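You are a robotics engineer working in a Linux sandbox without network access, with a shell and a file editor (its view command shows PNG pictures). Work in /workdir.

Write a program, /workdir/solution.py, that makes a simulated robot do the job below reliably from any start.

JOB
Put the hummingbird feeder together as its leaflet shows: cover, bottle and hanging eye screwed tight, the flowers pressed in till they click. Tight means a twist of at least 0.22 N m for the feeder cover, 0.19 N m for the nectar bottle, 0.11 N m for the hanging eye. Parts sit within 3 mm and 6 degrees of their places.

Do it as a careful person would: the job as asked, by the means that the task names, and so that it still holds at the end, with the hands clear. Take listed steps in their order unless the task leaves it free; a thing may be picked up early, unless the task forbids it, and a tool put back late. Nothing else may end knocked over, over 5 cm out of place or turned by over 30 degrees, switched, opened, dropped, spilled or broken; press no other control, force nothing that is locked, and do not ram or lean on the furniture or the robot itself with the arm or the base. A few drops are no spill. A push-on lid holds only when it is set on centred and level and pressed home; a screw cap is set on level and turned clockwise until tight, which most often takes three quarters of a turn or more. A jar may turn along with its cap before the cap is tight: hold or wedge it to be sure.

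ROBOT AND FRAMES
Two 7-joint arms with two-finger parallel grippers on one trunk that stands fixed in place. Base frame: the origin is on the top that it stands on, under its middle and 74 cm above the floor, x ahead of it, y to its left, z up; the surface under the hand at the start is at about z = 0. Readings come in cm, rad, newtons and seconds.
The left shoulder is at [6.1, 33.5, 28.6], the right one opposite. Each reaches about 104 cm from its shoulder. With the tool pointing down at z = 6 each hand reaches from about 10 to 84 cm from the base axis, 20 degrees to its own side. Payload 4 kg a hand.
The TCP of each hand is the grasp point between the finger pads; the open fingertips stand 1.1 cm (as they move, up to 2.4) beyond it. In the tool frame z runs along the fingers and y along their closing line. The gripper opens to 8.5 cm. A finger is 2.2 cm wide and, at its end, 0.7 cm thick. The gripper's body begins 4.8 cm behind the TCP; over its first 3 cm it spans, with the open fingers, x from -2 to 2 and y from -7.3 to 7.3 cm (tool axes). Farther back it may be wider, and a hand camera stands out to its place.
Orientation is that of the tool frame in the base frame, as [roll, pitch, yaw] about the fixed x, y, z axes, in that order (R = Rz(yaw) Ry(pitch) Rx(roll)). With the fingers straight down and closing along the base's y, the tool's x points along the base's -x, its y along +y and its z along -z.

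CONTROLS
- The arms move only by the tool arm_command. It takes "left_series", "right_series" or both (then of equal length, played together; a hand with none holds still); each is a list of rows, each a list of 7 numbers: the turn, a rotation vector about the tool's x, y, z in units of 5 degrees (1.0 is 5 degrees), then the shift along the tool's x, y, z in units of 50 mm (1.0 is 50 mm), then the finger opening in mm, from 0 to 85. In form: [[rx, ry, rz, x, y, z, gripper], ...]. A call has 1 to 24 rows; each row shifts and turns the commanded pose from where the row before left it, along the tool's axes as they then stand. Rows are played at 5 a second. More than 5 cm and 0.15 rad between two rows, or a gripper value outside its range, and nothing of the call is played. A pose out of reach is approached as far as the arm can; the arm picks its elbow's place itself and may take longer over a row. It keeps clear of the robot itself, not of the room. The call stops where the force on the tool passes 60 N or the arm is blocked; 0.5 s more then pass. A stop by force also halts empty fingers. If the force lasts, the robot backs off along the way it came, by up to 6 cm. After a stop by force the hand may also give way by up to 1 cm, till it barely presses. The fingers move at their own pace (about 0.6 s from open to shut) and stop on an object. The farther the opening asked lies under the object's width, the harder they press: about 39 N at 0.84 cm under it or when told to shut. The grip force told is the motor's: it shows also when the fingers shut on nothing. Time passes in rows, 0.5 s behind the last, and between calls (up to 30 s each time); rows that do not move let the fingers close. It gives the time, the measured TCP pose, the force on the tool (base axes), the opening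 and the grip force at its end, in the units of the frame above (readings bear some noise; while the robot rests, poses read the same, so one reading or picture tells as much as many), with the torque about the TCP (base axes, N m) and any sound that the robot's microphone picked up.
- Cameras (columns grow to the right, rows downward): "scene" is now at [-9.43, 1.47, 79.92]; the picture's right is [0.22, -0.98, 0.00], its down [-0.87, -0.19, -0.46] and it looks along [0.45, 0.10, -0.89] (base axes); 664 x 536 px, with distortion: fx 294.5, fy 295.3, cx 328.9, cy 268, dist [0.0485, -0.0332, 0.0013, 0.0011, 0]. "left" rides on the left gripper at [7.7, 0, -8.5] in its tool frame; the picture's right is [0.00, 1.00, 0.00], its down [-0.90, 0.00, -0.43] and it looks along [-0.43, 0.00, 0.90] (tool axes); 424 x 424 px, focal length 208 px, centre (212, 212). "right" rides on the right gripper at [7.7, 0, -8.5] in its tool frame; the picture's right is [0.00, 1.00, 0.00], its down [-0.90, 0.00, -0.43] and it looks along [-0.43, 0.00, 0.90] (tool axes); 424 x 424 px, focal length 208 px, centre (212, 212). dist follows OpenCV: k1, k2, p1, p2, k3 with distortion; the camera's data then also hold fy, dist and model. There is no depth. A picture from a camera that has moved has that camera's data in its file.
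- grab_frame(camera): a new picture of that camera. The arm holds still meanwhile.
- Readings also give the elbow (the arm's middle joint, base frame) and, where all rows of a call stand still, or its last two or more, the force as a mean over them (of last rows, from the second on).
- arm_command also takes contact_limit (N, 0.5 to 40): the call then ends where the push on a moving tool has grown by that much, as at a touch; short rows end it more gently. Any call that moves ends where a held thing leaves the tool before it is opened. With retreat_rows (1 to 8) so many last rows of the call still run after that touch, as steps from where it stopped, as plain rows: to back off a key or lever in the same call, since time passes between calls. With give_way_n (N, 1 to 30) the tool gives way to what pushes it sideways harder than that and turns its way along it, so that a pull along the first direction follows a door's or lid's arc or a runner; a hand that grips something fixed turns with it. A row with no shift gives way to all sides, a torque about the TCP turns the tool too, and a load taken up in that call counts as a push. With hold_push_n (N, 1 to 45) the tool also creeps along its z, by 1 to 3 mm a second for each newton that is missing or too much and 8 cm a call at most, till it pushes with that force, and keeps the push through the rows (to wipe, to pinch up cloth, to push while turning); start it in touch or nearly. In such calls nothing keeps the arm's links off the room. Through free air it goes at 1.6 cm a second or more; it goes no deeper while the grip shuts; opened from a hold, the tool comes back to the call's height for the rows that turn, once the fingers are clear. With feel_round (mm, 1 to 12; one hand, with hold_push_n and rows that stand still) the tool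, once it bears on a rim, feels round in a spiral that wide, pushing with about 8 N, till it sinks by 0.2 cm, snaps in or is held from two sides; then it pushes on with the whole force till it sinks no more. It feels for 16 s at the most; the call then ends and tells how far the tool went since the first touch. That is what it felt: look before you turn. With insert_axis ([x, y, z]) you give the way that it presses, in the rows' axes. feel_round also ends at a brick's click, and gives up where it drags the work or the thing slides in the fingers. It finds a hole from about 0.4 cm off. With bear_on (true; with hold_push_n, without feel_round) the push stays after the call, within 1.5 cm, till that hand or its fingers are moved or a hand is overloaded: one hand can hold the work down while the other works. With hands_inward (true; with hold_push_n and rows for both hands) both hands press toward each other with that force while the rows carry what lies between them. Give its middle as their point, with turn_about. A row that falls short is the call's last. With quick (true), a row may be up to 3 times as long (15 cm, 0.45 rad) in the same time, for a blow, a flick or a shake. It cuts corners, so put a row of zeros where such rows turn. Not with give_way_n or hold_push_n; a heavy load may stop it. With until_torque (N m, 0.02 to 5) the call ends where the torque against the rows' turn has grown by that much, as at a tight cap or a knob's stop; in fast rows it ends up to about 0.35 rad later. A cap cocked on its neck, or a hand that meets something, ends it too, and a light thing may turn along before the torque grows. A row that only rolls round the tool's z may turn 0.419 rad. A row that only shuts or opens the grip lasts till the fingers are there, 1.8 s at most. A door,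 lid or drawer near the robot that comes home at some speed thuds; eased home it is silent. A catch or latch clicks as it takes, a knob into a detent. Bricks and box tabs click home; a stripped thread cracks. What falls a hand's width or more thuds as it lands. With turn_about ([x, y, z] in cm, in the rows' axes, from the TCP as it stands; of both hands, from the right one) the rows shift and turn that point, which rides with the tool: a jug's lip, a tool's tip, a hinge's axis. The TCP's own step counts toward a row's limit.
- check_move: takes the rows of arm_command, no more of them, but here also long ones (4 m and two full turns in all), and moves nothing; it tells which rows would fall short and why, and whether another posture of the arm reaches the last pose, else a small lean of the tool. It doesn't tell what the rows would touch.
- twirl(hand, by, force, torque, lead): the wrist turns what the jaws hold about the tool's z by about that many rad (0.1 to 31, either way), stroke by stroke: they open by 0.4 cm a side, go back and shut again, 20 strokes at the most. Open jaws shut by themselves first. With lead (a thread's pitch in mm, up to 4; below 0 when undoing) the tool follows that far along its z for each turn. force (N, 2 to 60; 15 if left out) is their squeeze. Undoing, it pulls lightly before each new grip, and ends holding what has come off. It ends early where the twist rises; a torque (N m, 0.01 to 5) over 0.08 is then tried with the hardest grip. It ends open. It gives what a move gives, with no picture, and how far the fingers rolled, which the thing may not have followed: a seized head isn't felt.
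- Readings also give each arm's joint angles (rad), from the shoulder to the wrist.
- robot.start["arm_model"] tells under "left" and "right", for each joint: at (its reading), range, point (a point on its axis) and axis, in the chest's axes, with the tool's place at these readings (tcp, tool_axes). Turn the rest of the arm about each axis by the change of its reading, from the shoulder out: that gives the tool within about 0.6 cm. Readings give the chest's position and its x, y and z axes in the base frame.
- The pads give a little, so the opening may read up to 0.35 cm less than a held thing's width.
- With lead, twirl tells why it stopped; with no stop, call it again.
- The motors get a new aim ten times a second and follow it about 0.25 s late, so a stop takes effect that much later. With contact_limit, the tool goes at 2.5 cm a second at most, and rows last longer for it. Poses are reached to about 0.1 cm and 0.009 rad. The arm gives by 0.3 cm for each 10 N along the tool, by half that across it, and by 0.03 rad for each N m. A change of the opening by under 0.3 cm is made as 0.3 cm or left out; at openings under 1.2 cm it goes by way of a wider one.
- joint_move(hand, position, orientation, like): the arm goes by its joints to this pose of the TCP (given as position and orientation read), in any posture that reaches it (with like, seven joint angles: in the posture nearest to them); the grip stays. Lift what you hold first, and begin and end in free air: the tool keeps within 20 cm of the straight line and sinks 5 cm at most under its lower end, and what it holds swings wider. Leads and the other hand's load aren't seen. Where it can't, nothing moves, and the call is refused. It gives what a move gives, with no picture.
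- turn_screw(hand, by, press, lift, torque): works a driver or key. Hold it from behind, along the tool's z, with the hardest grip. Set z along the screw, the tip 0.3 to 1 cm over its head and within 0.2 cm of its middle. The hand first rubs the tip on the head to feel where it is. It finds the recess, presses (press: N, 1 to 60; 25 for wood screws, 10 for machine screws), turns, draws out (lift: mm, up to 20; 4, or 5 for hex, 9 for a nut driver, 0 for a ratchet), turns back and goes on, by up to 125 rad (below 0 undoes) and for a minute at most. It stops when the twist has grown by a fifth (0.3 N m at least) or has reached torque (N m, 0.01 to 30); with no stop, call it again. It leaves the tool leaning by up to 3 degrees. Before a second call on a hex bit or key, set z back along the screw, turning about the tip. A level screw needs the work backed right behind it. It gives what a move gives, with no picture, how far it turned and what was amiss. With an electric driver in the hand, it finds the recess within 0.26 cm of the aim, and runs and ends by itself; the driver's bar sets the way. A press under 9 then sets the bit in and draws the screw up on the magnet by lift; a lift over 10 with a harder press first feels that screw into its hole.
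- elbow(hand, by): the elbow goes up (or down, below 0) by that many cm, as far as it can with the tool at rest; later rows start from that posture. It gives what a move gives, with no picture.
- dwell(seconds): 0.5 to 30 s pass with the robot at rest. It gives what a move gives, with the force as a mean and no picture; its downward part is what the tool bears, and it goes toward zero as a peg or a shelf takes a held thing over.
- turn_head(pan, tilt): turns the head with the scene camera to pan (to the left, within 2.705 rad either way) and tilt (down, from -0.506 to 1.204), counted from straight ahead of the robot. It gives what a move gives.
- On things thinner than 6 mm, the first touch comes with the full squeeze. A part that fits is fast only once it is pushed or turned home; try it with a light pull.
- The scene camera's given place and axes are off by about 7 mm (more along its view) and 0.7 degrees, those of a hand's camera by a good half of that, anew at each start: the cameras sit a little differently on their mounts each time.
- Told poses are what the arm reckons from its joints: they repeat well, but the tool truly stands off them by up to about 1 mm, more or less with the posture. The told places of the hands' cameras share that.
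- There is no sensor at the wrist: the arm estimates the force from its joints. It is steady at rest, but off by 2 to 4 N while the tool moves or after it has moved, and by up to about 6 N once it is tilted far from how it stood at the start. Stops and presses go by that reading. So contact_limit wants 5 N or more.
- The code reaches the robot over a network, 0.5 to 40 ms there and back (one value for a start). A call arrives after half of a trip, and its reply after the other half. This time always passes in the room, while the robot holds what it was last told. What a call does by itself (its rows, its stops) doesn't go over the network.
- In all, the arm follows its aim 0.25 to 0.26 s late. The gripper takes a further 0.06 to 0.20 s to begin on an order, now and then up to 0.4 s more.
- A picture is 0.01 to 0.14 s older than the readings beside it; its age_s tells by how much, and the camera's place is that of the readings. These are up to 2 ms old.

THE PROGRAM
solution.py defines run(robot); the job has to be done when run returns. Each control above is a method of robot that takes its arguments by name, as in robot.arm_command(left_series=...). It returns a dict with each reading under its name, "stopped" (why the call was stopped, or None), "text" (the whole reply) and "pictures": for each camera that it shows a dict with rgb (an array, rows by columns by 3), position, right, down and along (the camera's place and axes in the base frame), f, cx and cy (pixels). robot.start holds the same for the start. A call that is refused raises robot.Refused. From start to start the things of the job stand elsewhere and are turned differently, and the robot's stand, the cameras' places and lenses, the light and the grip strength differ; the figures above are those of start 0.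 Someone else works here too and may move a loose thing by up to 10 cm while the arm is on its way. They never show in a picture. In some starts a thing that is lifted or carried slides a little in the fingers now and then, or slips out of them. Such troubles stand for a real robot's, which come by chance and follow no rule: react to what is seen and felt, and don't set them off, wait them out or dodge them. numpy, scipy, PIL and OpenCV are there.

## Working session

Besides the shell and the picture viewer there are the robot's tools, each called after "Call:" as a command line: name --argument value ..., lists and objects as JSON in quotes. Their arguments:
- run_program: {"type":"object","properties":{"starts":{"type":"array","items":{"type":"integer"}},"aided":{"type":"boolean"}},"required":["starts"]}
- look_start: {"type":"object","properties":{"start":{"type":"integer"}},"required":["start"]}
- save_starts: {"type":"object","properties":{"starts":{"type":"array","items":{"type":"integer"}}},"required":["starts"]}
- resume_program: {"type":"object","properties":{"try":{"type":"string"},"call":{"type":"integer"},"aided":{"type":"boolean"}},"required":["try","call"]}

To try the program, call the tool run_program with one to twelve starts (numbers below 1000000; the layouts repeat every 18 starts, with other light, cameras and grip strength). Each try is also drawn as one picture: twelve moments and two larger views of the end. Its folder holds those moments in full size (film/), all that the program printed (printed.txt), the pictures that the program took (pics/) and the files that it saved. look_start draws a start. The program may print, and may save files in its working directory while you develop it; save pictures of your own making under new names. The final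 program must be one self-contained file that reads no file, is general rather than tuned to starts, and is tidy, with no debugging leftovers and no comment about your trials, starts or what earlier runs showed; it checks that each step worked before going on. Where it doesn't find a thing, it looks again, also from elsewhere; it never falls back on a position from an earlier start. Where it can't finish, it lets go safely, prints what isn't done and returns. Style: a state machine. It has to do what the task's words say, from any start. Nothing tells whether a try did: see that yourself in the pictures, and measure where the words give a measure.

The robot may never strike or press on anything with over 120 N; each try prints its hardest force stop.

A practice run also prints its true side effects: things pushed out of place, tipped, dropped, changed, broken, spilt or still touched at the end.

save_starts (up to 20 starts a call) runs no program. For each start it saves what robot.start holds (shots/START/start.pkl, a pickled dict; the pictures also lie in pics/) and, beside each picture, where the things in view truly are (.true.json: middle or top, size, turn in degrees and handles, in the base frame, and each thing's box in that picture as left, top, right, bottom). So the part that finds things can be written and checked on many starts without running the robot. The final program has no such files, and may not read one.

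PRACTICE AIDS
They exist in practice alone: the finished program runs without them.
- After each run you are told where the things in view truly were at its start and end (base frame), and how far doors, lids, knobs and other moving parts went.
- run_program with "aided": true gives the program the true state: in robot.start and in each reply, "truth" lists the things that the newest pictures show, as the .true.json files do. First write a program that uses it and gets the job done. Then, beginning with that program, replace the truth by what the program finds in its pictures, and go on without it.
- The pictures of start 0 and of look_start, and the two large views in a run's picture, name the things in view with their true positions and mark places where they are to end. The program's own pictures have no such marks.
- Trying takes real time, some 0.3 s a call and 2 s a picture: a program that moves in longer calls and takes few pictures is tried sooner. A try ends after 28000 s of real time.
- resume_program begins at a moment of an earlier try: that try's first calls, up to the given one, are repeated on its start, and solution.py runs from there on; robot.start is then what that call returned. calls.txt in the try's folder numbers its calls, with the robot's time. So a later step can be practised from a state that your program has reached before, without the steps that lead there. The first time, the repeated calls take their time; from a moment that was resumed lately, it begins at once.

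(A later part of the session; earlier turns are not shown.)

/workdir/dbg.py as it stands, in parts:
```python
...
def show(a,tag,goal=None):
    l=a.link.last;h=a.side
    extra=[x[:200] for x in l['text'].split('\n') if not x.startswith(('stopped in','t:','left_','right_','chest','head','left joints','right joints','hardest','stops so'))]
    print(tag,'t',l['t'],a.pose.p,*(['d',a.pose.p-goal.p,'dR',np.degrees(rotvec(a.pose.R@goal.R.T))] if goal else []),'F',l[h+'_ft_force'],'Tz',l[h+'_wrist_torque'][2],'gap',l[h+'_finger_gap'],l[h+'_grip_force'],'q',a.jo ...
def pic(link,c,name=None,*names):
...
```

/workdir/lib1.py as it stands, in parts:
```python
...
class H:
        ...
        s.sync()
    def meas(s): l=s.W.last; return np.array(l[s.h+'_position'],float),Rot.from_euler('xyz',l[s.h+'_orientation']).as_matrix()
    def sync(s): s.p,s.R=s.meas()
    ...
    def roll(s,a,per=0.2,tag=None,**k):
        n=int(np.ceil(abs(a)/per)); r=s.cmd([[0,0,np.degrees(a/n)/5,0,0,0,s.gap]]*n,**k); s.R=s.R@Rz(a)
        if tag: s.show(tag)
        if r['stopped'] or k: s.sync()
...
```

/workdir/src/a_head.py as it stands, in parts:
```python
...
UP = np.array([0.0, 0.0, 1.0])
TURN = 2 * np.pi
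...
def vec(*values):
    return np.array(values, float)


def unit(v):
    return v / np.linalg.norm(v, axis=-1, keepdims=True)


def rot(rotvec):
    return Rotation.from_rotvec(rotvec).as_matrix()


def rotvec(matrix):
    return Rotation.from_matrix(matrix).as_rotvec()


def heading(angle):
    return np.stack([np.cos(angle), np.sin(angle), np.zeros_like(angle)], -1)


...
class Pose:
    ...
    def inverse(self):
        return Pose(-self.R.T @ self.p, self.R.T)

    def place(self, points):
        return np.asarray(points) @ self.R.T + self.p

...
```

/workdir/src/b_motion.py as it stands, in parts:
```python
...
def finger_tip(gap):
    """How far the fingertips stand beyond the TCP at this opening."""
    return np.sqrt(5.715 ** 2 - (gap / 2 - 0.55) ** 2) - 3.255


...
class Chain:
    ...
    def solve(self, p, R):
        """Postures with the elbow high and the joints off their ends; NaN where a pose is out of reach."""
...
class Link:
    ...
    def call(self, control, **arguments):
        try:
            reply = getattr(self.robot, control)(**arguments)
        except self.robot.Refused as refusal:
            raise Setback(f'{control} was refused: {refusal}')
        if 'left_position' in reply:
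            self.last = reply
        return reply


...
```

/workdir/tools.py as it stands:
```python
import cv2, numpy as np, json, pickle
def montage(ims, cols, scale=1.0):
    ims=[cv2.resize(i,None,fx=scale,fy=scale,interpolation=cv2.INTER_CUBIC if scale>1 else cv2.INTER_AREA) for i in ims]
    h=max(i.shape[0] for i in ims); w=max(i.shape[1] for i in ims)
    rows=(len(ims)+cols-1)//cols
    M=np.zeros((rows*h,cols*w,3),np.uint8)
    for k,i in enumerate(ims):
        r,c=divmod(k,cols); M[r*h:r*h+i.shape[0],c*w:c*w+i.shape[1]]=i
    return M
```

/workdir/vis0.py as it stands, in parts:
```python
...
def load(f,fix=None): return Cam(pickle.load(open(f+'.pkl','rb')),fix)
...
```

View /workdir/tmp/a.png

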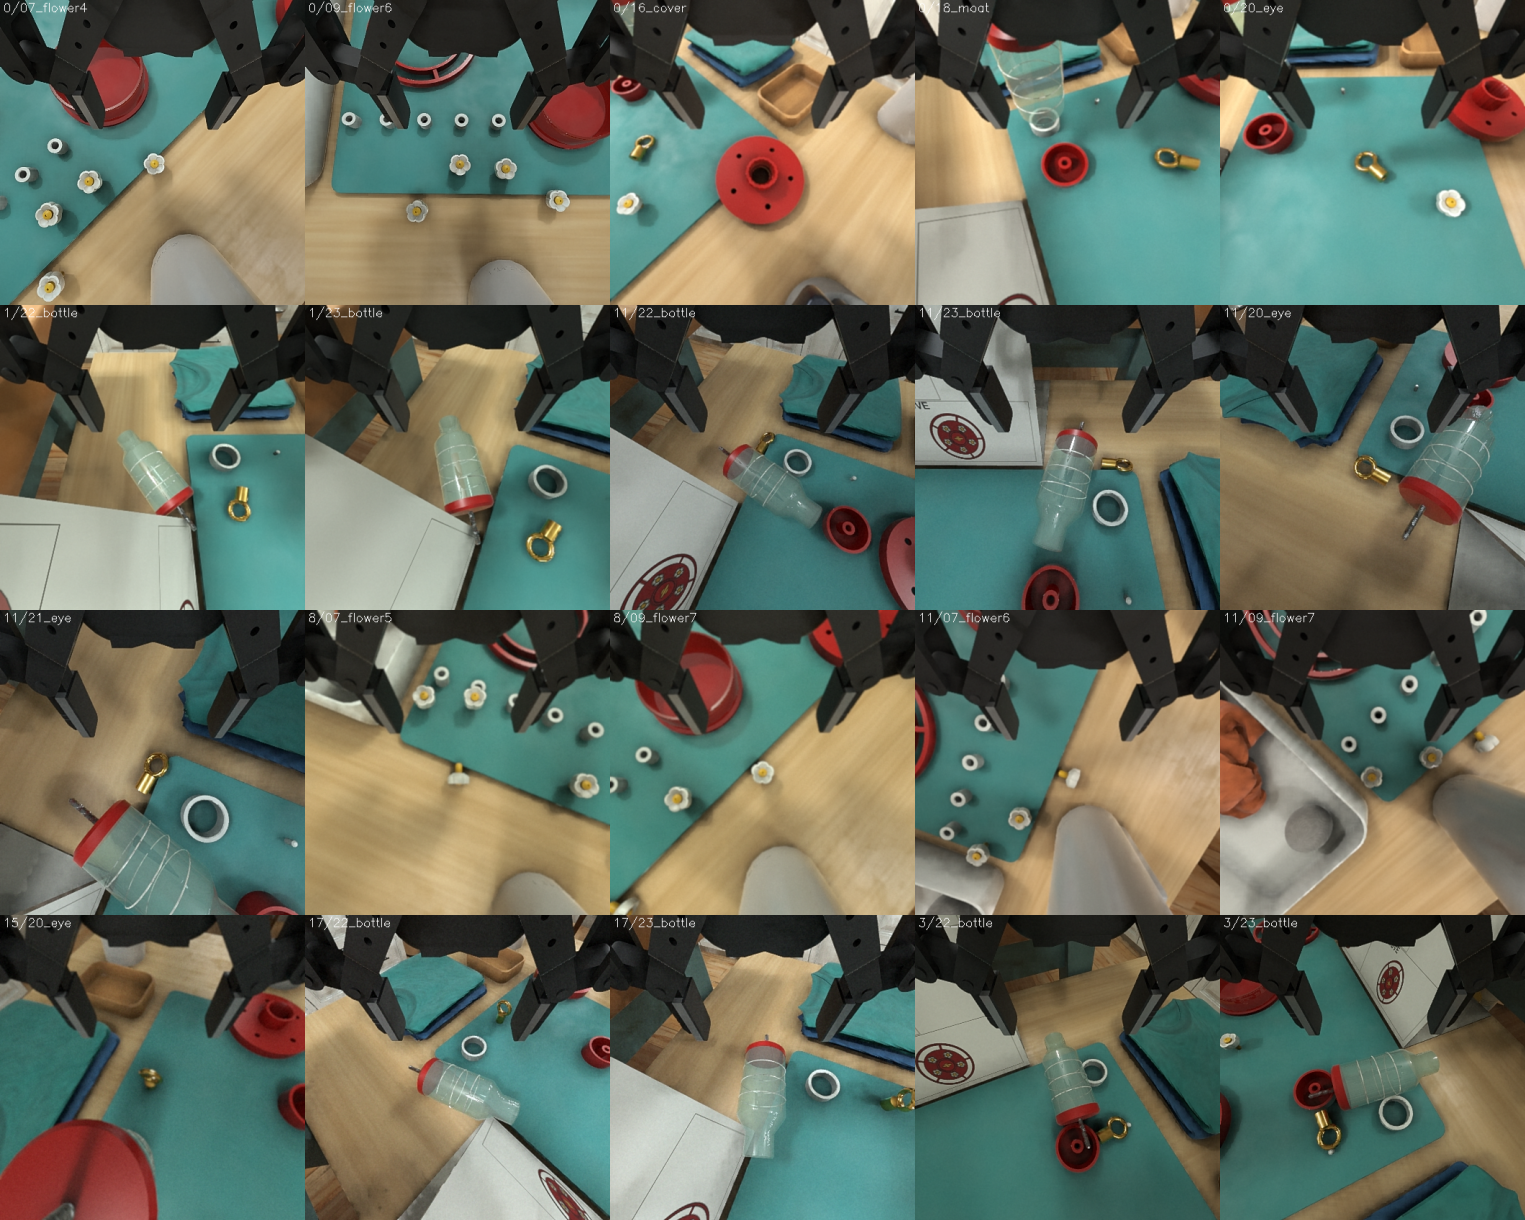

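```bash
cd /workdir; cat > t5.py <<'E'
import glob,pickle,numpy as np,cv2
from vis0 import *
np.set_printoptions(precision=2,suppress=True,linewidth=200)
for s in (0,1,2,3,5,7,8,10,11,15,17):
  for side,fs in (('L',sorted(glob.glob(f'runs/022_start{s}/0*.pkl'))),('R',sorted(glob.glob(f'runs/022_start{s}/1[1-9]*.pkl')))):
    acc={k:[] for k in('teal','wood','red','yel','white')}
    for f in fs:
        d=pickle.load(open(f,'rb')); im=cv2.GaussianBlur(d['rgb'][:235].astype(np.float32),(0,0),.7).reshape(-1,3)+4
        a=np.log(im[:,0]/im[:,1]); b=np.log(im[:,2]/im[:,1]); v=im.max(1)
        X=np.c_[a,b,v]
        acc['teal'].append(X[(a<-.35)&(abs(b)<.3)]); acc['wood'].append(X[(a>.05)&(a<.45)&(b<-.2)&(b>-.65)]); acc['red'].append(X[a>.9]); acc['yel'].append(X[(a<.5)&(b<-.85)]); acc['white'].append(X[(abs(a)<.15)&(abs(b)<.18)&(v>130)])
    print(s,side,*[f'{k} {np.median(np.vstack(v),0)}' for k,v in acc.items()], 'teal a', np.percentile(np.vstack(acc['teal'])[:,0],[5,95]),'wood b', np.percentile(np.vstack(acc['wood'])[:,1],[5,95]))
E
python3 t5.py | sed 's/  */ /g'
```

```text
0 L teal [ -0.55 -0.04 136.6 ] wood [ 0.14 -0.3 171.19] red [ 1.06 -0.06 145.38] yel [ 0.2 -1. 183.93] white [ -0.01 -0.05 163.1 ] teal a [-0.62 -0.44] wood b [-0.35 -0.23]
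0 R teal [ -0.53 -0.04 165.93] wood [ 0.17 -0.32 209.07] red [ 1.11 -0.08 177.63] yel [ 0.21 -0.99 226.23] white [ 0. -0.07 183.49] teal a [-0.6 -0.41] wood b [-0.43 -0.26]
1 L teal [ -0.63 -0.03 112.28] wood [ 0.09 -0.28 151.14] red [ 1.07 -0.06 115.75] yel [ 0.16 -1.04 141.14] white [ -0.08 -0.03 163.85] teal a [-0.7 -0.5] wood b [-0.34 -0.22]
1 R teal [ -0.58 -0.05 152.89] wood [ 0.13 -0.33 189.34] red [ 1.07 -0.08 151.78] yel [ 0.18 -1. 214.2 ] white [ -0.04 -0.08 167.17] teal a [-0.65 -0.47] wood b [-0.44 -0.24]
2 L teal [ -0.58 -0.08 108.35] wood [ 0.13 -0.33 160.18] red [ 1.1 -0.11 109.74] yel [ 0.2 -1.06 165.41] white [ -0.04 -0.08 158.67] teal a [-0.64 -0.47] wood b [-0.39 -0.25]
2 R teal [ -0.53 -0.08 141.87] wood [ 0.18 -0.37 182.31] red [ 1.11 -0.12 141.02] yel [ 0.23 -1. 212.89] white [ -0. -0.1 188.87] teal a [-0.6 -0.44] wood b [-0.47 -0.29]
3 L teal [ -0.6 -0.07 130.48] wood [ 0.1 -0.32 172.34] red [ 1.03 -0.1 119.19] yel [ 0.18 -1.07 182.85] white [ -0.06 -0.08 177.33] teal a [-0.67 -0.51] wood b [-0.39 -0.22]
3 R teal [ -0.57 -0.08 119.78] wood [ 0.15 -0.34 160.4 ] red [ 1.12 -0.12 119.09] yel [ 0.21 -1.05 178.8 ] white [ -0.01 -0.11 163.91] teal a [-0.64 -0.49] wood b [-0.43 -0.24]
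5 L teal [ -0.55 -0.1 120.17] wood [ 0.15 -0.36 173.52] red [ 1.08 -0.14 123.63] yel [ 0.21 -1.07 170.12] white [ -0.02 -0.1 153.81] teal a [-0.61 -0.46] wood b [-0.42 -0.24]
5 R teal [ -0.56 -0.12 130.14] wood [ 0.15 -0.38 171.4 ] red [ 1.17 -0.17 133.31] yel [ 0.21 -1.02 179.2 ] white [ -0.01 -0.14 174.52] teal a [-0.63 -0.47] wood b [-0.46 -0.28]
7 L teal [ -0.55 -0.07 117.81] wood [ 0.16 -0.33 158.68] red [ 1.08 -0.1 129.63] yel [ 0.22 -1.05 179.96] white [ -0.02 -0.07 164.19] teal a [-0.61 -0.44] wood b [-0.41 -0.24]
7 R teal [ -0.55 -0.07 128.81] wood [ 0.16 -0.35 158.37] red [ 1.19 -0.12 130.92] yel [ 0.22 -0.95 131.2 ] white [ -0.01 -0.09 167.14] teal a [-0.62 -0.45] wood b [-0.42 -0.27]
8 L teal [ -0.56 -0.1 133.83] wood [ 0.15 -0.36 181.77] red [ 1.08 -0.13 144. ] yel [ 0.21 -1.02 175.63] white [ -0.01 -0.11 165.58] teal a [-0.62 -0.45] wood b [-0.4 -0.27]
8 R teal [ -0.57 -0.09 141.23] wood [ 0.14 -0.37 179.99] red [ 1.11 -0.13 138.57] yel [ 0.19 -1.05 184.28] white [ -0.03 -0.11 175.33] teal a [-0.65 -0.47] wood b [-0.48 -0.27]
10 L teal [ -0.65 -0.01 128.96] wood [ 0.08 -0.28 170.69] red [ 1.03 -0.03 121.93] yel [ 0.14 -1. 172.99] white [ -0.09 -0.02 172.02] teal a [-0.71 -0.53] wood b [-0.32 -0.23]
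10 R teal [ -0.6 -0.04 162.37] wood [ 0.12 -0.32 207.95] red [ 1.08 -0.07 154.02] yel [ 0.17 -1. 215.62] white [ -0.05 -0.06 202.24] teal a [-0.68 -0.51] wood b [-0.41 -0.23]
11 L teal [ -0.52 -0.06 118.87] wood [ 0.18 -0.32 173.69] red [ 1.08 -0.09 125.49] yel [ 0.26 -1.03 160.96] white [ 0.01 -0.07 157.04] teal a [-0.58 -0.43] wood b [-0.39 -0.22]
11 R teal [ -0.6 -0.01 119.23] wood [ 0.13 -0.29 144.45] red [ 1.13 -0.04 114.12] yel [ 0.19 -1. 162.26] white [ -0.03 -0.05 162.23] teal a [-0.67 -0.49] wood b [-0.4 -0.21]
15 L teal [ -0.55 -0.06 138.58] wood [ 0.14 -0.31 187.41] red [ 1.09 -0.1 141.7 ] yel [ 0.22 -1.05 184.85] white [ -0.01 -0.07 166.59] teal a [-0.61 -0.44] wood b [-0.37 -0.23]
15 R teal [ -0.56 -0.05 130.83] wood [ 0.15 -0.33 172.07] red [ 1.11 -0.09 127.33] yel [ 0.21 -1.04 184.01] white [ -0.02 -0.08 159.88] teal a [-0.64 -0.46] wood b [-0.42 -0.24]
17 L teal [ -0.57 -0.04 148.44] wood [ 0.12 -0.29 199.83] red [ 1.03 -0.07 149.73] yel [ 0.18 -1.01 205.61] white [ -0.04 -0.05 187.49] teal a [-0.63 -0.46] wood b [-0.34 -0.21]
17 R teal [ -0.56 -0.02 156.7 ] wood [ 0.14 -0.3 193.17] red [ 1.08 -0.05 154.91] yel [ 0.19 -1. 213.1 ] white [ -0.03 -0.04 191.54] teal a [-0.64 -0.47] wood b [-0.4 -0.22]
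```

```bash
cd /workdir; cat > src/c_vision.py <<'E'
# ---------------------------------------------------------------- shapes, as lists of coloured convex pieces

RED, YELLOW, WHITE, GLASS, STEEL, HOLE, TEAL, HIDDEN = range(1, 9)
HOLE_RING = 4.3
HOLE_ANGLES = np.arange(5) * TURN / 5


def drum(colour, low, high, radius, top_radius=None, at=0.0):
    count = 48 if radius > 2 else 20
    circle = heading(np.arange(count) * TURN / count)
    return [(colour, np.vstack([circle * radius + UP * low, circle * (top_radius or radius) + UP * high]) + at)]


def box(colour, xs, ys, zs):
    return [(colour, np.array([(x, y, z) for x in xs for y in ys for z in zs], float))]


def hoop(colour, low, high, inner, outer, count=40):
    ends = [heading(vec(k, k + 1) * TURN / count) for k in range(count)]
    return [(colour, np.vstack([end * r + UP * z for r in (inner, outer) for z in (low, high)])) for end in ends]


def wire_loop(colour, height, radius, wire, count=14):
    """A torus that stands in the x-z plane."""
    section = heading(np.arange(10) * TURN / 10) * wire + [radius, 0, 0]
    sections = [section @ rot([0, TURN * k / count, 0]).T + UP * height for k in range(count + 1)]
    return [(colour, np.vstack(pair)) for pair in zip(sections, sections[1:])]


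def placed(shape, pose):
    return [(colour, pose.place(points)) for colour, points in shape]


def lifted(shape, by):
    return [(colour, points + UP * by) for colour, points in shape]


def gripper_shape(gap):
    """What the gripper hides from its own camera."""
    tip, y = finger_tip(gap), gap / 2
    pad = box(HIDDEN, (-1.1, 1.1), (y, y + 0.8), (tip,))[0][1], box(HIDDEN, (-1.15, 1.15), (y, y + 1.4), (tip - 0.6, tip - 3.9))[0][1]
    knuckle = box(HIDDEN, (-1.4, 1.4), (y, y + 3.1), (tip - 4.3, tip - 5.6))[0][1]
    link = box(HIDDEN, (-2, 2), (y - 0.4, y + 1.2), (tip - 3.0, tip - 4.2))[0][1]
    root = box(HIDDEN, (-2, 2), (0.6, 6.6), (-6, -8))[0][1]
    side = [np.vstack(pad), np.vstack([pad[1][1::2], knuckle]), np.vstack([link, knuckle, root])]
    body = np.vstack([box(HIDDEN, (-2, 2), (-2.2, 2.2), (-4.6,))[0][1], box(HIDDEN, (-3, 3), (-4.2, 4.2), (-6.5, -8))[0][1]])
    return [(HIDDEN, points) for points in side + [points * [1, -1, 1] for points in side] + [body]]


BOARD_SHAPE = box(TEAL, (-17, 17), (-35, 35), (-0.8, 0))
HOLDER_SHAPE = hoop(WHITE, 0, 1.5, 1.7, 2.1, 24)
BASIN_SHAPE = drum(RED, 0, 0.6, 6.3) + drum(RED, 0.6, 3.4, 5.65)
RING_SHAPE = hoop(RED, 0, 1, 5.75, 6.25) + hoop(RED, 0, 1, 7.8, 8.5)
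SPOKES_SHAPE = [piece for angle in HOLE_ANGLES for piece in
                placed(box(RED, (6.2, 7.9), (-0.25, 0.25), (0, 1)), Pose(np.zeros(3), rot(UP * angle)))]
COVER_SHAPE = drum(RED, 0, 1.4, 6.25) + drum(RED, 1.4, 3.4, 2.1)
HOLE_SHAPES = [drum(HOLE, 1.4, 1.4, 0.36, at=heading(angle) * HOLE_RING) for angle in HOLE_ANGLES]
FLOWER_SHAPE = (drum(YELLOW, 0, 1.15, 0.325) + drum(WHITE, 1.15, 1.65, 0.4, 1.1) + drum(WHITE, 1.65, 2.3, 1.1)
                + drum(YELLOW, 2.2, 2.4, 0.45))
CAP_SHAPE = drum(RED, 12.05, 13.25, 2.875) + drum(STEEL, 13.25, 16.7, 0.275)
BOTTLE_SHAPE = drum(GLASS, 0, 2.4, 1.47) + drum(GLASS, 2.4, 5, 1.47, 2.8) + drum(GLASS, 5, 12.05, 2.8) + CAP_SHAPE
MOAT_SHAPE = drum(RED, 0, 2.2, 2.5, 2.7)
EYE_SHAPE = drum(YELLOW, 0, 2.1, 0.775) + wire_loop(YELLOW, 3.3, 1.2, 0.3)


# ---------------------------------------------------------------- pictures

def ramp(values, zero, one):
    return np.clip((values - zero) / (one - zero), 0, 1)


def sample(image, pixels):
    """The image, read between its pixels."""
    grid = pixels.reshape(-1, pixels.shape[-2], 2).astype(np.float32)
    values = cv2.remap(image, grid, None, cv2.INTER_LINEAR, borderMode=cv2.BORDER_REPLICATE)
    return values.reshape(pixels.shape[:-1] + image.shape[2:])


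class Camera:
    """What is learnt about a hand camera: how it sits on its mount, and its colour cast."""

    def __init__(self):
        self.mount = Pose(np.zeros(3), np.eye(3))
        self.cast = None


class View:
    """One picture of a hand camera."""

    def __init__(self, picture, camera, tool, gap):
        self.camera, self.tool = camera, tool
        axes = np.stack([picture['right'], picture['down'], picture['along']], 1)
        self.told = Pose(vec(*picture['position']), Rotation.from_matrix(axes).as_matrix())
        self.focal, self.centre = picture['f'], vec(picture['cx'], picture['cy'])
        self.rgb = cv2.GaussianBlur(picture['rgb'].astype(np.float32), (0, 0), 0.6) + 4
        self.size = np.array(self.rgb.shape[1::-1])
        self.gripper = placed(gripper_shape(gap), tool)
        self.colours = self.classify()

    def classify(self):
        """For each colour, how well every pixel matches it."""
        red, green, blue = cv2.split(self.rgb)
        warm, cool = np.log(red / green), np.log(blue / green)
        teal = (warm < -0.35) & (np.abs(cool) < 0.3)
        if self.camera.cast is None and teal.mean() > 0.05:
            self.camera.cast = np.median(warm[teal]) + 0.55, np.median(cool[teal])
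        cast = self.camera.cast or (0, 0)
        warm, cool = warm - cast[0], cool - cast[1]
        around = cv2.morphologyEx(red, cv2.MORPH_CLOSE, cv2.getStructuringElement(cv2.MORPH_ELLIPSE, (19, 19)))
        lit = ramp(green / np.percentile(green, 80), 0.45, 0.7)
        return {RED: ramp(warm + 0.6 * np.minimum(cool, 0), 0.25, 0.7),
                YELLOW: ramp(-cool, 0.38, 0.65) * ramp(warm, 0.75, 0.55),
                WHITE: ramp(warm, -0.4, -0.15) * ramp(warm - cool, 0.36, 0.2) * lit,
                GLASS: ramp(warm, -0.48, -0.38) * ramp(warm, 0.08, -0.02) * lit,
                STEEL: ramp(warm, -0.4, -0.15) * ramp(warm, 0.7, 0.25) * ramp(cool, -0.25, -0.1),
                HOLE: ramp(red / around, 0.85, 0.45),
                TEAL: ramp(warm, -0.15, -0.4)}

    @property
    def pose(self):
        return self.told @ self.camera.mount

    def project(self, points):
        pose = self.pose
        local = (points - pose.p) @ pose.R
        return local[..., :2] / np.maximum(local[..., 2:], 0.3) * self.focal + self.centre

    def inside(self, pixels):
        return ((pixels > 2) & (pixels < self.size - 3)).all(-1)

    def paint(self, things):
        """A picture of the things, (shape, pose) each: per pixel the nearest piece's colour, plus 16 for
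        all things but the first; and the outline of each of the first thing's pieces."""
        labels, pieces, outlines = np.zeros(self.size[::-1], np.uint8), [], []
        eye = self.pose.p
        for number, (shape, pose) in enumerate(things):
            points = pose.place(np.vstack([piece for _, piece in shape]))
            pixels, first = self.project(points).astype(np.float32), 0
            for colour, piece in shape:
                hull = first + cv2.convexHull(pixels[first:first + len(piece)], returnPoints=False)[:, 0]
                depth = np.linalg.norm(pose.p + pose.axis * (piece[0, 2] + piece[-1, 2]) / 2 - eye)
                pieces.append((depth, colour + 16 * (number > 0), pixels[hull]))
                first += len(piece)
                if number == 0:
                    outlines.append((colour, points[hull], pixels[hull]))
        for _, label, corners in sorted(pieces, key=lambda piece: -piece[0]):
            cv2.fillConvexPoly(labels, np.round(corners * 8).astype(np.int32), label, shift=3)
        for _, points in self.gripper:
            corners = cv2.convexHull(np.round(self.project(points)).astype(np.int32))
            cv2.fillConvexPoly(labels, corners, HIDDEN)
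            cv2.polylines(labels, [corners], True, HIDDEN, 5)
        return labels, outlines

    def contrast(self, things):
        """Per colour of the first thing: how much better it fills its silhouette than the border round it,
        and how many pixels of it are in sight."""
        labels, outlines = self.paint(things)
        corners = np.vstack([pixels for _, _, pixels in outlines])
        (left, top), (right, bottom) = np.clip([corners.min(0) - 6, corners.max(0) + 6], 0, self.size).astype(int)
        labels, result = labels[top:bottom, left:right], {}
        for colour in {colour for colour, _, _ in outlines}:
            own, seen = labels == colour, self.colours[colour][top:bottom, left:right]
            if own.sum() > 3:
                border = cv2.dilate(own.astype(np.uint8), np.ones((7, 7))) & (labels % 16 != colour) & (labels != HIDDEN)
                result[colour] = seen[own].mean() - seen[border > 0].sum() / max(border.sum(), 1), own.sum()
        return result

    def contour(self, things):
        """Points on the first thing's visible contour, with their outward normals in the picture and colours."""
        labels, outlines = self.paint(things)
        colours = np.concatenate([np.full(len(points), colour) for colour, points, _ in outlines])
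        starts, ends = (np.vstack([np.roll(points, -k, 0) for _, points, _ in outlines]) for k in (0, 1))
        sides = self.project(ends) - self.project(starts)
        lengths = np.linalg.norm(sides, axis=1)
        along = np.arange(0.1, lengths.sum(), max(1.5, lengths.sum() / 2500))
        side = np.searchsorted(np.cumsum(lengths), along)
        share = (np.cumsum(lengths)[side] - along) / lengths[side]
        points = ends[side] + (starts - ends)[side] * share[:, None]
        normals, colours, pixels = unit(sides[side][:, ::-1] * [1, -1]), colours[side], self.project(points)
        inner, outer = (labels[tuple(np.clip(np.round(pixels + normals * way), 0, self.size - 1).astype(int).T[::-1])]
                        for way in (-0.8, 1.8))
        free = self.inside(pixels) & (inner == colours) & (outer % 16 != colours) & (outer != HIDDEN)
        return points[free], normals[free], colours[free]

    def edges(self, points, normals, colours, reach):
        """For each contour point, how far along its normal the picture has a matching edge, and how clear it is."""
        steps = np.arange(-reach - 1.5, reach + 1.6, 0.5)
        pixels = self.project(points)[:, None] + normals[:, None] * steps[:, None]
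        rgb, match = sample(self.rgb, pixels), np.zeros(pixels.shape[:2])
        for colour in set(colours):
            match[colours == colour] = sample(self.colours[colour], pixels[colours == colour])
        change = np.linalg.norm(rgb[:, 2:-4] - rgb[:, 4:-2], axis=-1) / rgb[:, 3:-3].max(-1) ** 0.25
        gate = ramp(match[:, :-6] - match[:, 6:], 0.1, 0.5)
        strength, steps, rows = change * gate, steps[3:-3], np.arange(len(points))
        best = np.clip((strength * np.exp(-0.7 * (steps / reach) ** 2)).argmax(1), 1, len(steps) - 2)
        before, peak, after = (strength[rows, best + k] for k in (-1, 0, 1))
        offset = steps[best] + 0.25 * np.clip((after - before) / np.maximum(2 * peak - before - after, 1e-6), -2, 2)
        return offset, gate[rows, best] * (peak >= np.maximum(before, after))


def nudged(pose, change):
    return Pose(pose.p + change[:3], rot(change[3:]) @ pose.R)


def fit(shape, prior, spread, views, others=(), start=None, axes=np.eye(3), reaches=(8, 5, 3, 2), mount_spread=1e-6):
    """The pose at which the shape's contour lies best on the edges in the views, and the share of the contour
    that the views confirm. `spread` tells how far it may be from the prior: shifts and turns along `axes`.
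    With a `mount_spread` the camera's place on its mount is corrected too."""
    pose, camera, frame = start or prior, views[0].camera, np.kron(np.eye(2), axes)
    stiffness = np.diag(np.r_[np.zeros(6), 1 / np.broadcast_to(mount_spread, 6) ** 2])
    stiffness[:6, :6] = frame @ np.diag(1 / np.square(spread)) @ frame.T
    for reach in reaches:
        rows = []
        for view in views:
            points, normals, colours = view.contour([(shape, pose), *others])
            if len(points):
                offsets, clear = view.edges(points, normals, colours, reach)
                eye = view.pose
                local = (points - eye.p) @ eye.R
                slope = np.c_[normals, -(normals * local[:, :2]).sum(1) / local[:, 2]] * view.focal / local[:, 2:]
                pull = slope @ eye.R.T
                share = 1 / np.sqrt(1 + np.bincount(colours)[colours] / 6)
                rows.append(np.c_[pull, np.cross(points - pose.p, pull), -slope, -np.cross(local, slope),
                                  offsets, clear, share])
        if not rows:
            return prior, 0.0
        slopes, (offsets, clear, share) = np.vstack(rows)[:, :12], np.vstack(rows)[:, 12:].T
        astray = np.r_[pose.p - prior.p, rotvec(pose.R @ prior.R.T), camera.mount.p, rotvec(camera.mount.R)]
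        miss = offsets
        for width in (reach, reach / 2, reach / 3, reach / 3):
            weights = clear * share / 0.6 ** 2 / (1 + (miss / max(width, 0.8)) ** 2) ** 2
            change = np.linalg.solve(slopes.T * weights @ slopes + stiffness,
                                     slopes.T @ (weights * offsets) - stiffness @ astray)
            miss = offsets - slopes @ change
        pose = nudged(pose, change[:6])
        if np.max(mount_spread) > 1e-3:
            camera.mount = camera.mount @ Pose(change[6:9], rot(change[9:]))
    return pose, float(np.average((clear > 0.5) & (np.abs(miss) < 1.1), weights=share))


E
cat > vt.py <<'E'
import glob,pickle,time,sys
exec(''.join(open(f).read() for f in sorted(glob.glob('src/[abcd]_*.py'))))
from tools import montage
np.set_printoptions(precision=2,suppress=True,linewidth=200)
def loadv(f,cams):
    d=pickle.load(open(f,'rb')); r=d['reads']
    side=min(('left','right'),key=lambda s:np.linalg.norm(np.array(r[s+'_position'])-d['position']))
    v=View(d,cams[side],Pose(vec(*r[side+'_position']),Rotation.from_euler('xyz',r[side+'_orientation']).as_matrix()),r[side+'_finger_gap'])
    v.truth=d.get('truth'); v.side=side; v.name=f.split('/')[-1][:-4]; v.raw=d['rgb']; v.gap=r[side+'_finger_gap']; return v
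def loads(s,run='022'):
    cams={'left':Camera(),'right':Camera()}
    V=[loadv(f,cams) for f in sorted(glob.glob(f'runs/{run}_start{s}/*.pkl'))]
    return V,cams
def tr(v,name): return [t for t in v.truth if name in t['name']]
def draw(v,things,centre=None,half=60,scale=3,others=(),reach=2):
    u,w=v.project(centre) if centre is not None else (212,212); u0,w0=u-half,w-half
    im=cv2.warpAffine(v.raw[:,:,::-1],np.array([[scale,0,-u0*scale],[0,scale,-w0*scale]],float),(int(2*half*scale),)*2,flags=cv2.INTER_CUBIC)
    im=(255*(im/255.)**.8).astype(np.uint8)
    for th in things:
        P,N,C=v.contour([th,*others])
        if not len(P): continue
        o,c=v.edges(P,N,C,reach)
        for a,oo,cc in zip((v.project(P)-[u0,w0])*scale,o,c):
            cv2.circle(im,(int(a[0]*8),int(a[1]*8)),5,(255,255,0) if cc>.5 and abs(oo)<1.1 else (255,0,255),-1,cv2.LINE_AA,3)
    im=im[::-1,::-1].copy(); cv2.putText(im,v.name,(4,14),0,.45,(255,255,255),1); return im
STARTS=(0,1,2,3,5,7,8,10,11,12,15,17)
E
cat > t6.py <<'E'
from vt import *
out={}
for s in STARTS:
    V,cams=loads(s)
    for side in cams:
        vs=[v for v in V if v.side==side and ('basin' in v.name or 'survey' in v.name)]
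        if not vs: continue
        c=vec(*tr(vs[-1],'basin')[0]['centre']); t0=time.time()
        pr=Pose(vec(c[0],c[1],.9),np.eye(3))
        p,q=fit(BASIN_SHAPE,pr,[3,3,.01,.002,.002,.002],vs,reaches=(20,14,8,5,3,2,2),mount_spread=[.5,.5,.5,.01,.01,.01])
        m=cams[side].mount
        print(s,side,p.p-pr.p,round(q,2),m.p,np.degrees(rotvec(m.R)),round(time.time()-t0,2))
        out[s,side]=(m.p,m.R)
    if s==0:
        cv2.imwrite('tmp/a.png',montage([draw(v,[(BASIN_SHAPE,p)],p.p+UP*2,75,2.4) for v in vs[1:]],4))
pickle.dump(out,open('tmp/mounts.pkl','wb'))
E
python3 t6.py
```

```text
Traceback (most recent call last):
  File "/workdir/t6.py", line 4, in <module>
    V,cams=loads(s)
           ~~~~~^^^
  File "/workdir/vt.py", line 12, in loads
    V=[loadv(f,cams) for f in sorted(glob.glob(f'runs/{run}_start{s}/*.pkl'))]
       ~~~~~^^^^^^^^
  File "/workdir/vt.py", line 7, in loadv
    side=min(('left','right'),key=lambda s:np.linalg.norm(np.array(r[s+'_position'])-d['position']))
  File "/workdir/vt.py", line 7, in <lambda>
    side=min(('left','right'),key=lambda s:np.linalg.norm(np.array(r[s+'_position'])-d['position']))
                                                                   ~^^^^^^^^^^^^^^^
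KeyError: 'left_position'
```

View /workdir/tmp/a.png

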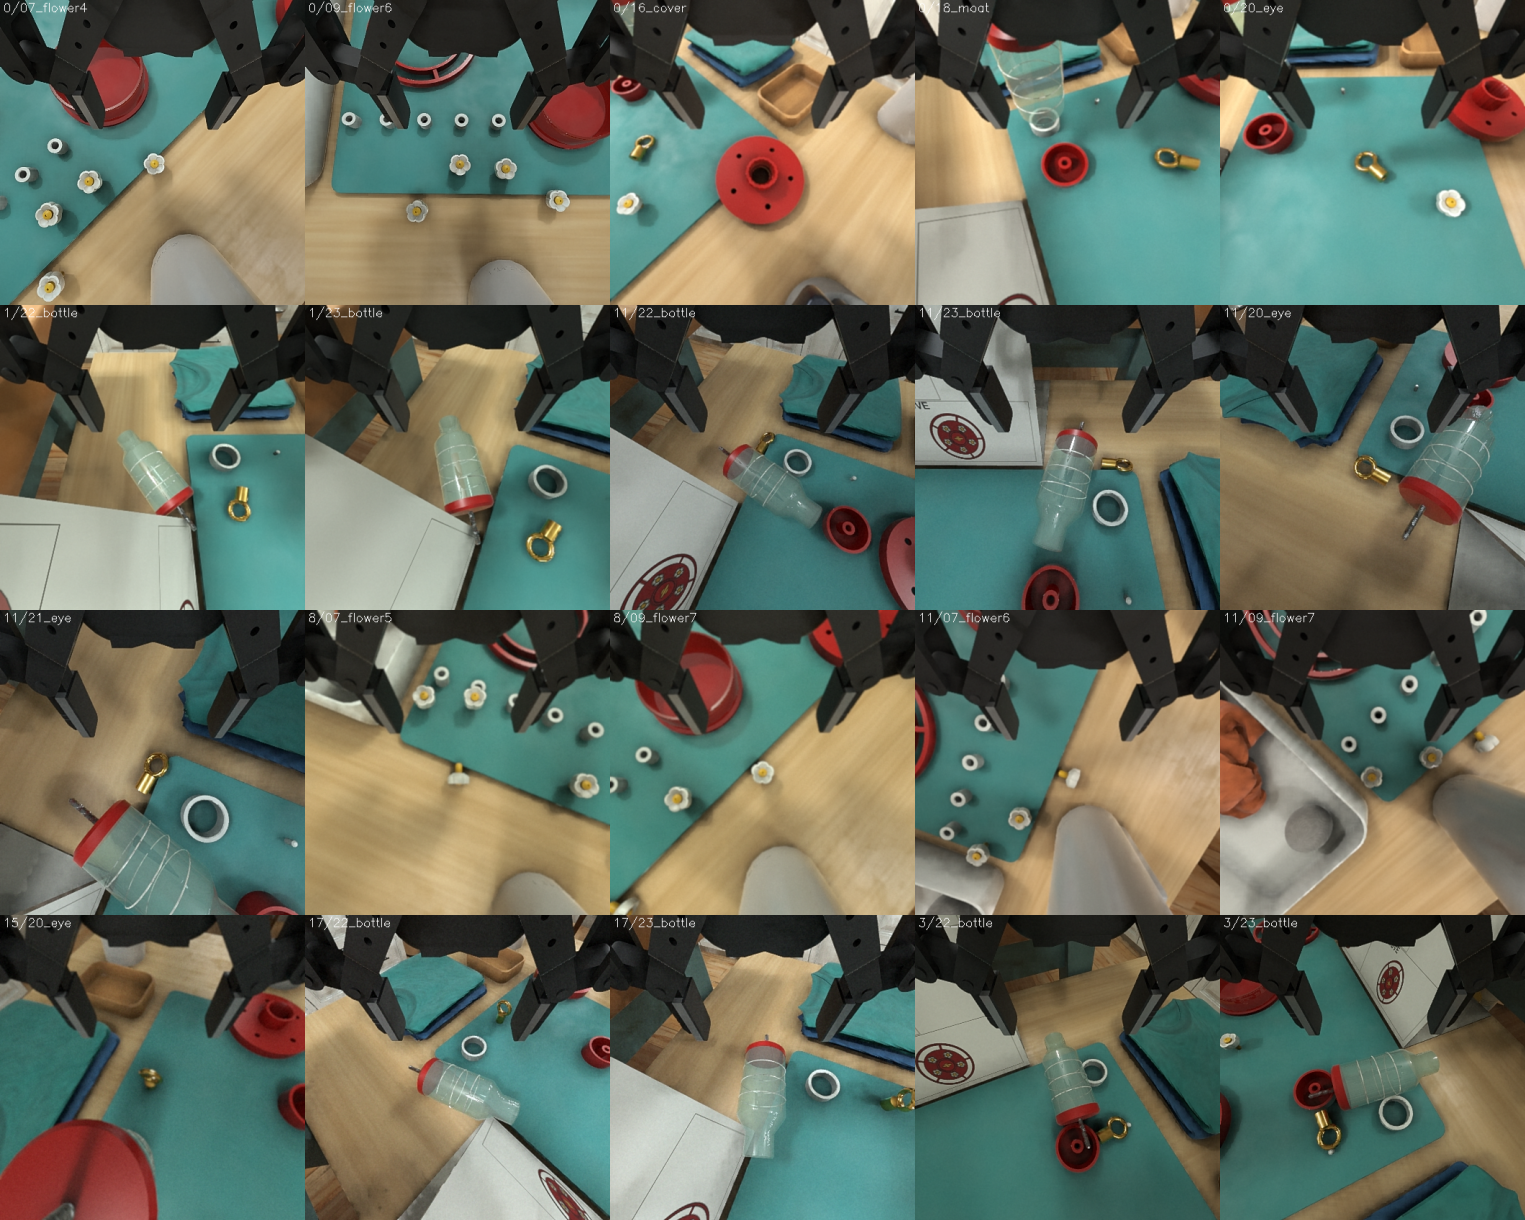

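```bash
cd /workdir; python3 -c "
import pickle
d=pickle.load(open('runs/022_start0/02_basin.pkl','rb'))
print({k:(str(v)[:200]) for k,v in d['reads'].items() if k!='truth'}); print({k:v for k,v in d.items() if k not in ('rgb','truth','reads')})
d=pickle.load(open('shots/0/start.pkl','rb')); print({k:v for k,v in d['pictures']['left'].items() if k!='rgb'},d['left_position'],d['left_orientation'])
"; ls runs/022_start0/pics | head -4
```

```text
{'stopped': 'None', 'text': 'taken', 'taken': ''}
{'position': array([24.76, 23.4 , 24.98]), 'right': array([-2.6e-03,  1.0e+00, -7.0e-04]), 'down': array([0.9036, 0.0027, 0.4284]), 'along': array([ 4.284e-01,  5.000e-04, -9.036e-01]), 'f': 208.0, 'cx': 212.0, 'cy': 212.0, 'age_s': 0.076}
{'position': array([33.36, 47.37, 39.06]), 'right': array([ 0.0012,  1.    , -0.    ]), 'down': array([ 0.9035, -0.0011,  0.4285]), 'along': array([ 4.285e-01, -5.000e-04, -9.035e-01]), 'f': 208.0, 'cx': 212.0, 'cy': 212.0, 'age_s': 0.061} [41.02, 47.4, 30.69] [3.141, 0.0, 3.14]
000_left.json
000_left.png
000_right.json
000_right.png
```

```bash
cd /workdir; cat > t7.py <<'E'
from vt import *
for s in (0,1,2,3,4,5):
    d=pickle.load(open(f'shots/{s}/start.pkl','rb'))
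    for h in ('left','right'):
        p=d['pictures'][h]; T=Pose(vec(*d[h+'_position']),Rotation.from_euler('xyz',d[h+'_orientation']).as_matrix())
        C=Pose(vec(*p['position']),np.stack([p['right'],p['down'],p['along']],1)); r=T.inverse()@C
        print(s,h,r.p.round(3).tolist(),r.R[:,2].round(4).tolist())
E
python3 t7.py; grep -c . runs/022_start0/calls.txt; sed -n 1,8p runs/022_start0/calls.txt | cut -c1-250; cat runs/022_start0/pics/002_left.json 2>/dev/null | head -c 600; ls runs/022_start0/pics | wc -l
```

```text
0 left [7.66, -0.037, -8.37] [-0.4285, -0.0004, 0.9035]
0 right [7.67, -0.02, -8.49] [-0.4293, -0.0012, 0.9032]
1 left [7.713, -0.094, -8.336] [-0.4289, -0.0003, 0.9034]
1 right [7.74, -0.049, -8.49] [-0.4295, -0.0014, 0.903]
2 left [7.7, 0.08, -8.38] [-0.4319, 0.0002, 0.9019]
2 right [7.68, 0.053, -8.48] [-0.4312, -0.0003, 0.9022]
3 left [7.73, -0.052, -8.34] [-0.4312, -0.0007, 0.9023]
3 right [7.733, -0.019, -8.486] [-0.4308, 0.0003, 0.9025]
4 left [7.64, -0.061, -8.37] [-0.4286, 0.0002, 0.9035]
4 right [7.68, -0.069, -8.49] [-0.4291, 0.0, 0.9032]
5 left [7.698, 0.067, -8.382] [-0.4311, -0.0001, 0.9023]
5 right [7.64, 0.093, -8.48] [-0.4316, 0.0003, 0.902]
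57
1 14.7 s joint_move
2 15.4 s arm_command
3 16.8 s arm_command
4 16.8 s grab_frame
5 22.2 s arm_command
6 27.3 s arm_command
7 27.3 s grab_frame
8 28.8 s arm_command
54
```

```bash
cd /workdir; python3 - <<'E'
s=open('vt.py').read()
a=s.index('def loadv'); b=s.index('def tr(')
s=s[:a]+'''CIT=Pose(vec(7.7,0,-8.5),np.array([[0,1,0],[-.9028,0,-.43],[-.43,0,.9028]]).T)
def loadv(f,cam,gap=8.5):
    d=pickle.load(open(f,'rb'))
    tool=Pose(vec(*d['position']),np.stack([d['right'],d['down'],d['along']],1))@CIT.inverse()
    if 'tool' in d: tool=Pose(*d['tool']); gap=d['gap']
    v=View(d,cam,tool,gap)
    v.truth=d.get('truth'); v.name=f.split('/')[-1][:-4]; v.raw=d['rgb']; v.gap=gap; return v
def loads(s,run='022',cal=False):
    cams={'left':Camera(),'right':Camera()}; V=[]; side='left'
    for k,f in enumerate(sorted(glob.glob(f'runs/{run}_start{s}/*.pkl'))):
        if k>2 and 'survey' in f: side='right'
        V.append(loadv(f,cams[side])); V[-1].side=side
    if cal:
        M=pickle.load(open('tmp/mounts.pkl','rb'))
        for h in cams:
            if (s,h) in M: cams[h].mount=Pose(*M[s,h])
    return V,cams
'''+s[b:]
open('vt.py','w').write(s)
E
python3 t6.py
```

```text
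0 left [-0.04 -0.07 -0.  ] 0.79 [ 0.31  0.18 -0.66] [-0.16 -0.29 -0.2 ] 0.09
0 right [-0.05 -0.07  0.  ] 0.64 [-0.47  0.19  0.19] [-0.39  0.41  0.5 ] 0.07
1 left [ 0.02 -0.13 -0.  ] 0.73 [ 0.51  0.57 -0.18] [-0.2   0.22 -0.05] 0.08
1 right [-0.07 -0.09  0.  ] 0.68 [0.36 0.08 0.04] [-0.04  0.37  0.32] 0.06
2 left [0.02 0.06 0.  ] 0.73 [-0.38  0.16  0.38] [-0.2   0.17  0.25] 0.08
2 right [ 0.05  0.07 -0.  ] 0.59 [-0.07  0.35 -0.18] [-0.03  0.1   0.67] 0.07
3 left [-0.06 -0.11 -0.  ] 0.78 [ 0.04  0.08 -0.4 ] [ 0.24 -0.28 -0.37] 0.08
3 right [-0.03  0.02  0.  ] 0.73 [ 0.23 -0.39  0.13] [ 0.11 -0.05  0.39] 0.08
5 left [ 0.02  0.11 -0.  ] 0.69 [-0.23  0.43 -0.01] [-0.11  0.01 -0.02] 0.07
5 right [0.01 0.05 0.  ] 0.72 [0.  0.3 0.7] [ 0.34 -0.05  0.05] 0.07
7 left [-0.13 -0.03  0.  ] 0.78 [-0.52  0.24  0.44] [-0.16  0.31  0.18] 0.07
7 right [-0.09  0.02  0.  ] 0.77 [0.46 0.05 0.53] [-0.34 -0.15  0.2 ] 0.07
8 left [-0.09 -0.02  0.  ] 0.59 [-0.04 -0.12  0.14] [-0.32  0.29  0.55] 0.08
8 right [-0.05 -0.01  0.  ] 0.62 [-0.07 -0.16  0.3 ] [-0.22  0.04  0.28] 0.06
10 left [-0.07  0.17 -0.  ] 0.78 [-0.01  0.05 -0.23] [0.26 0.13 0.03] 0.07
10 right [ 0.01  0.08 -0.  ] 0.69 [ 0.04 -0.15 -0.45] [-0.05  0.07 -0.24] 0.07
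11 left [ 0.03  0.06 -0.  ] 0.67 [ 0.17  0.39 -0.68] [ 0.01 -0.21 -0.65] 0.07
11 right [0.03 0.02 0.  ] 0.76 [0.12 0.31 0.6 ] [ 0.08 -0.44 -0.08] 0.07
12 left [ 0.04 -0.01 -0.  ] 0.72 [-0.15  0.2  -0.  ] [ 0.25  0.4  -0.02] 0.07
15 left [0.   0.03 0.  ] 0.72 [-0.24 -0.42  0.25] [ 0.28 -0.16 -0.18] 0.07
15 right [0.05 0.02 0.  ] 0.59 [0.01 0.06 0.32] [ 0.34 -0.43 -0.08] 0.07
17 left [ 0.13 -0.01 -0.  ] 0.72 [-0.38  0.3   0.03] [ 0.09  0.21 -0.11] 0.07
17 right [ 0.06 -0.09  0.  ] 0.71 [ 0.12 -0.11  0.1 ] [-0.49 -0.35 -0.15] 0.07
```

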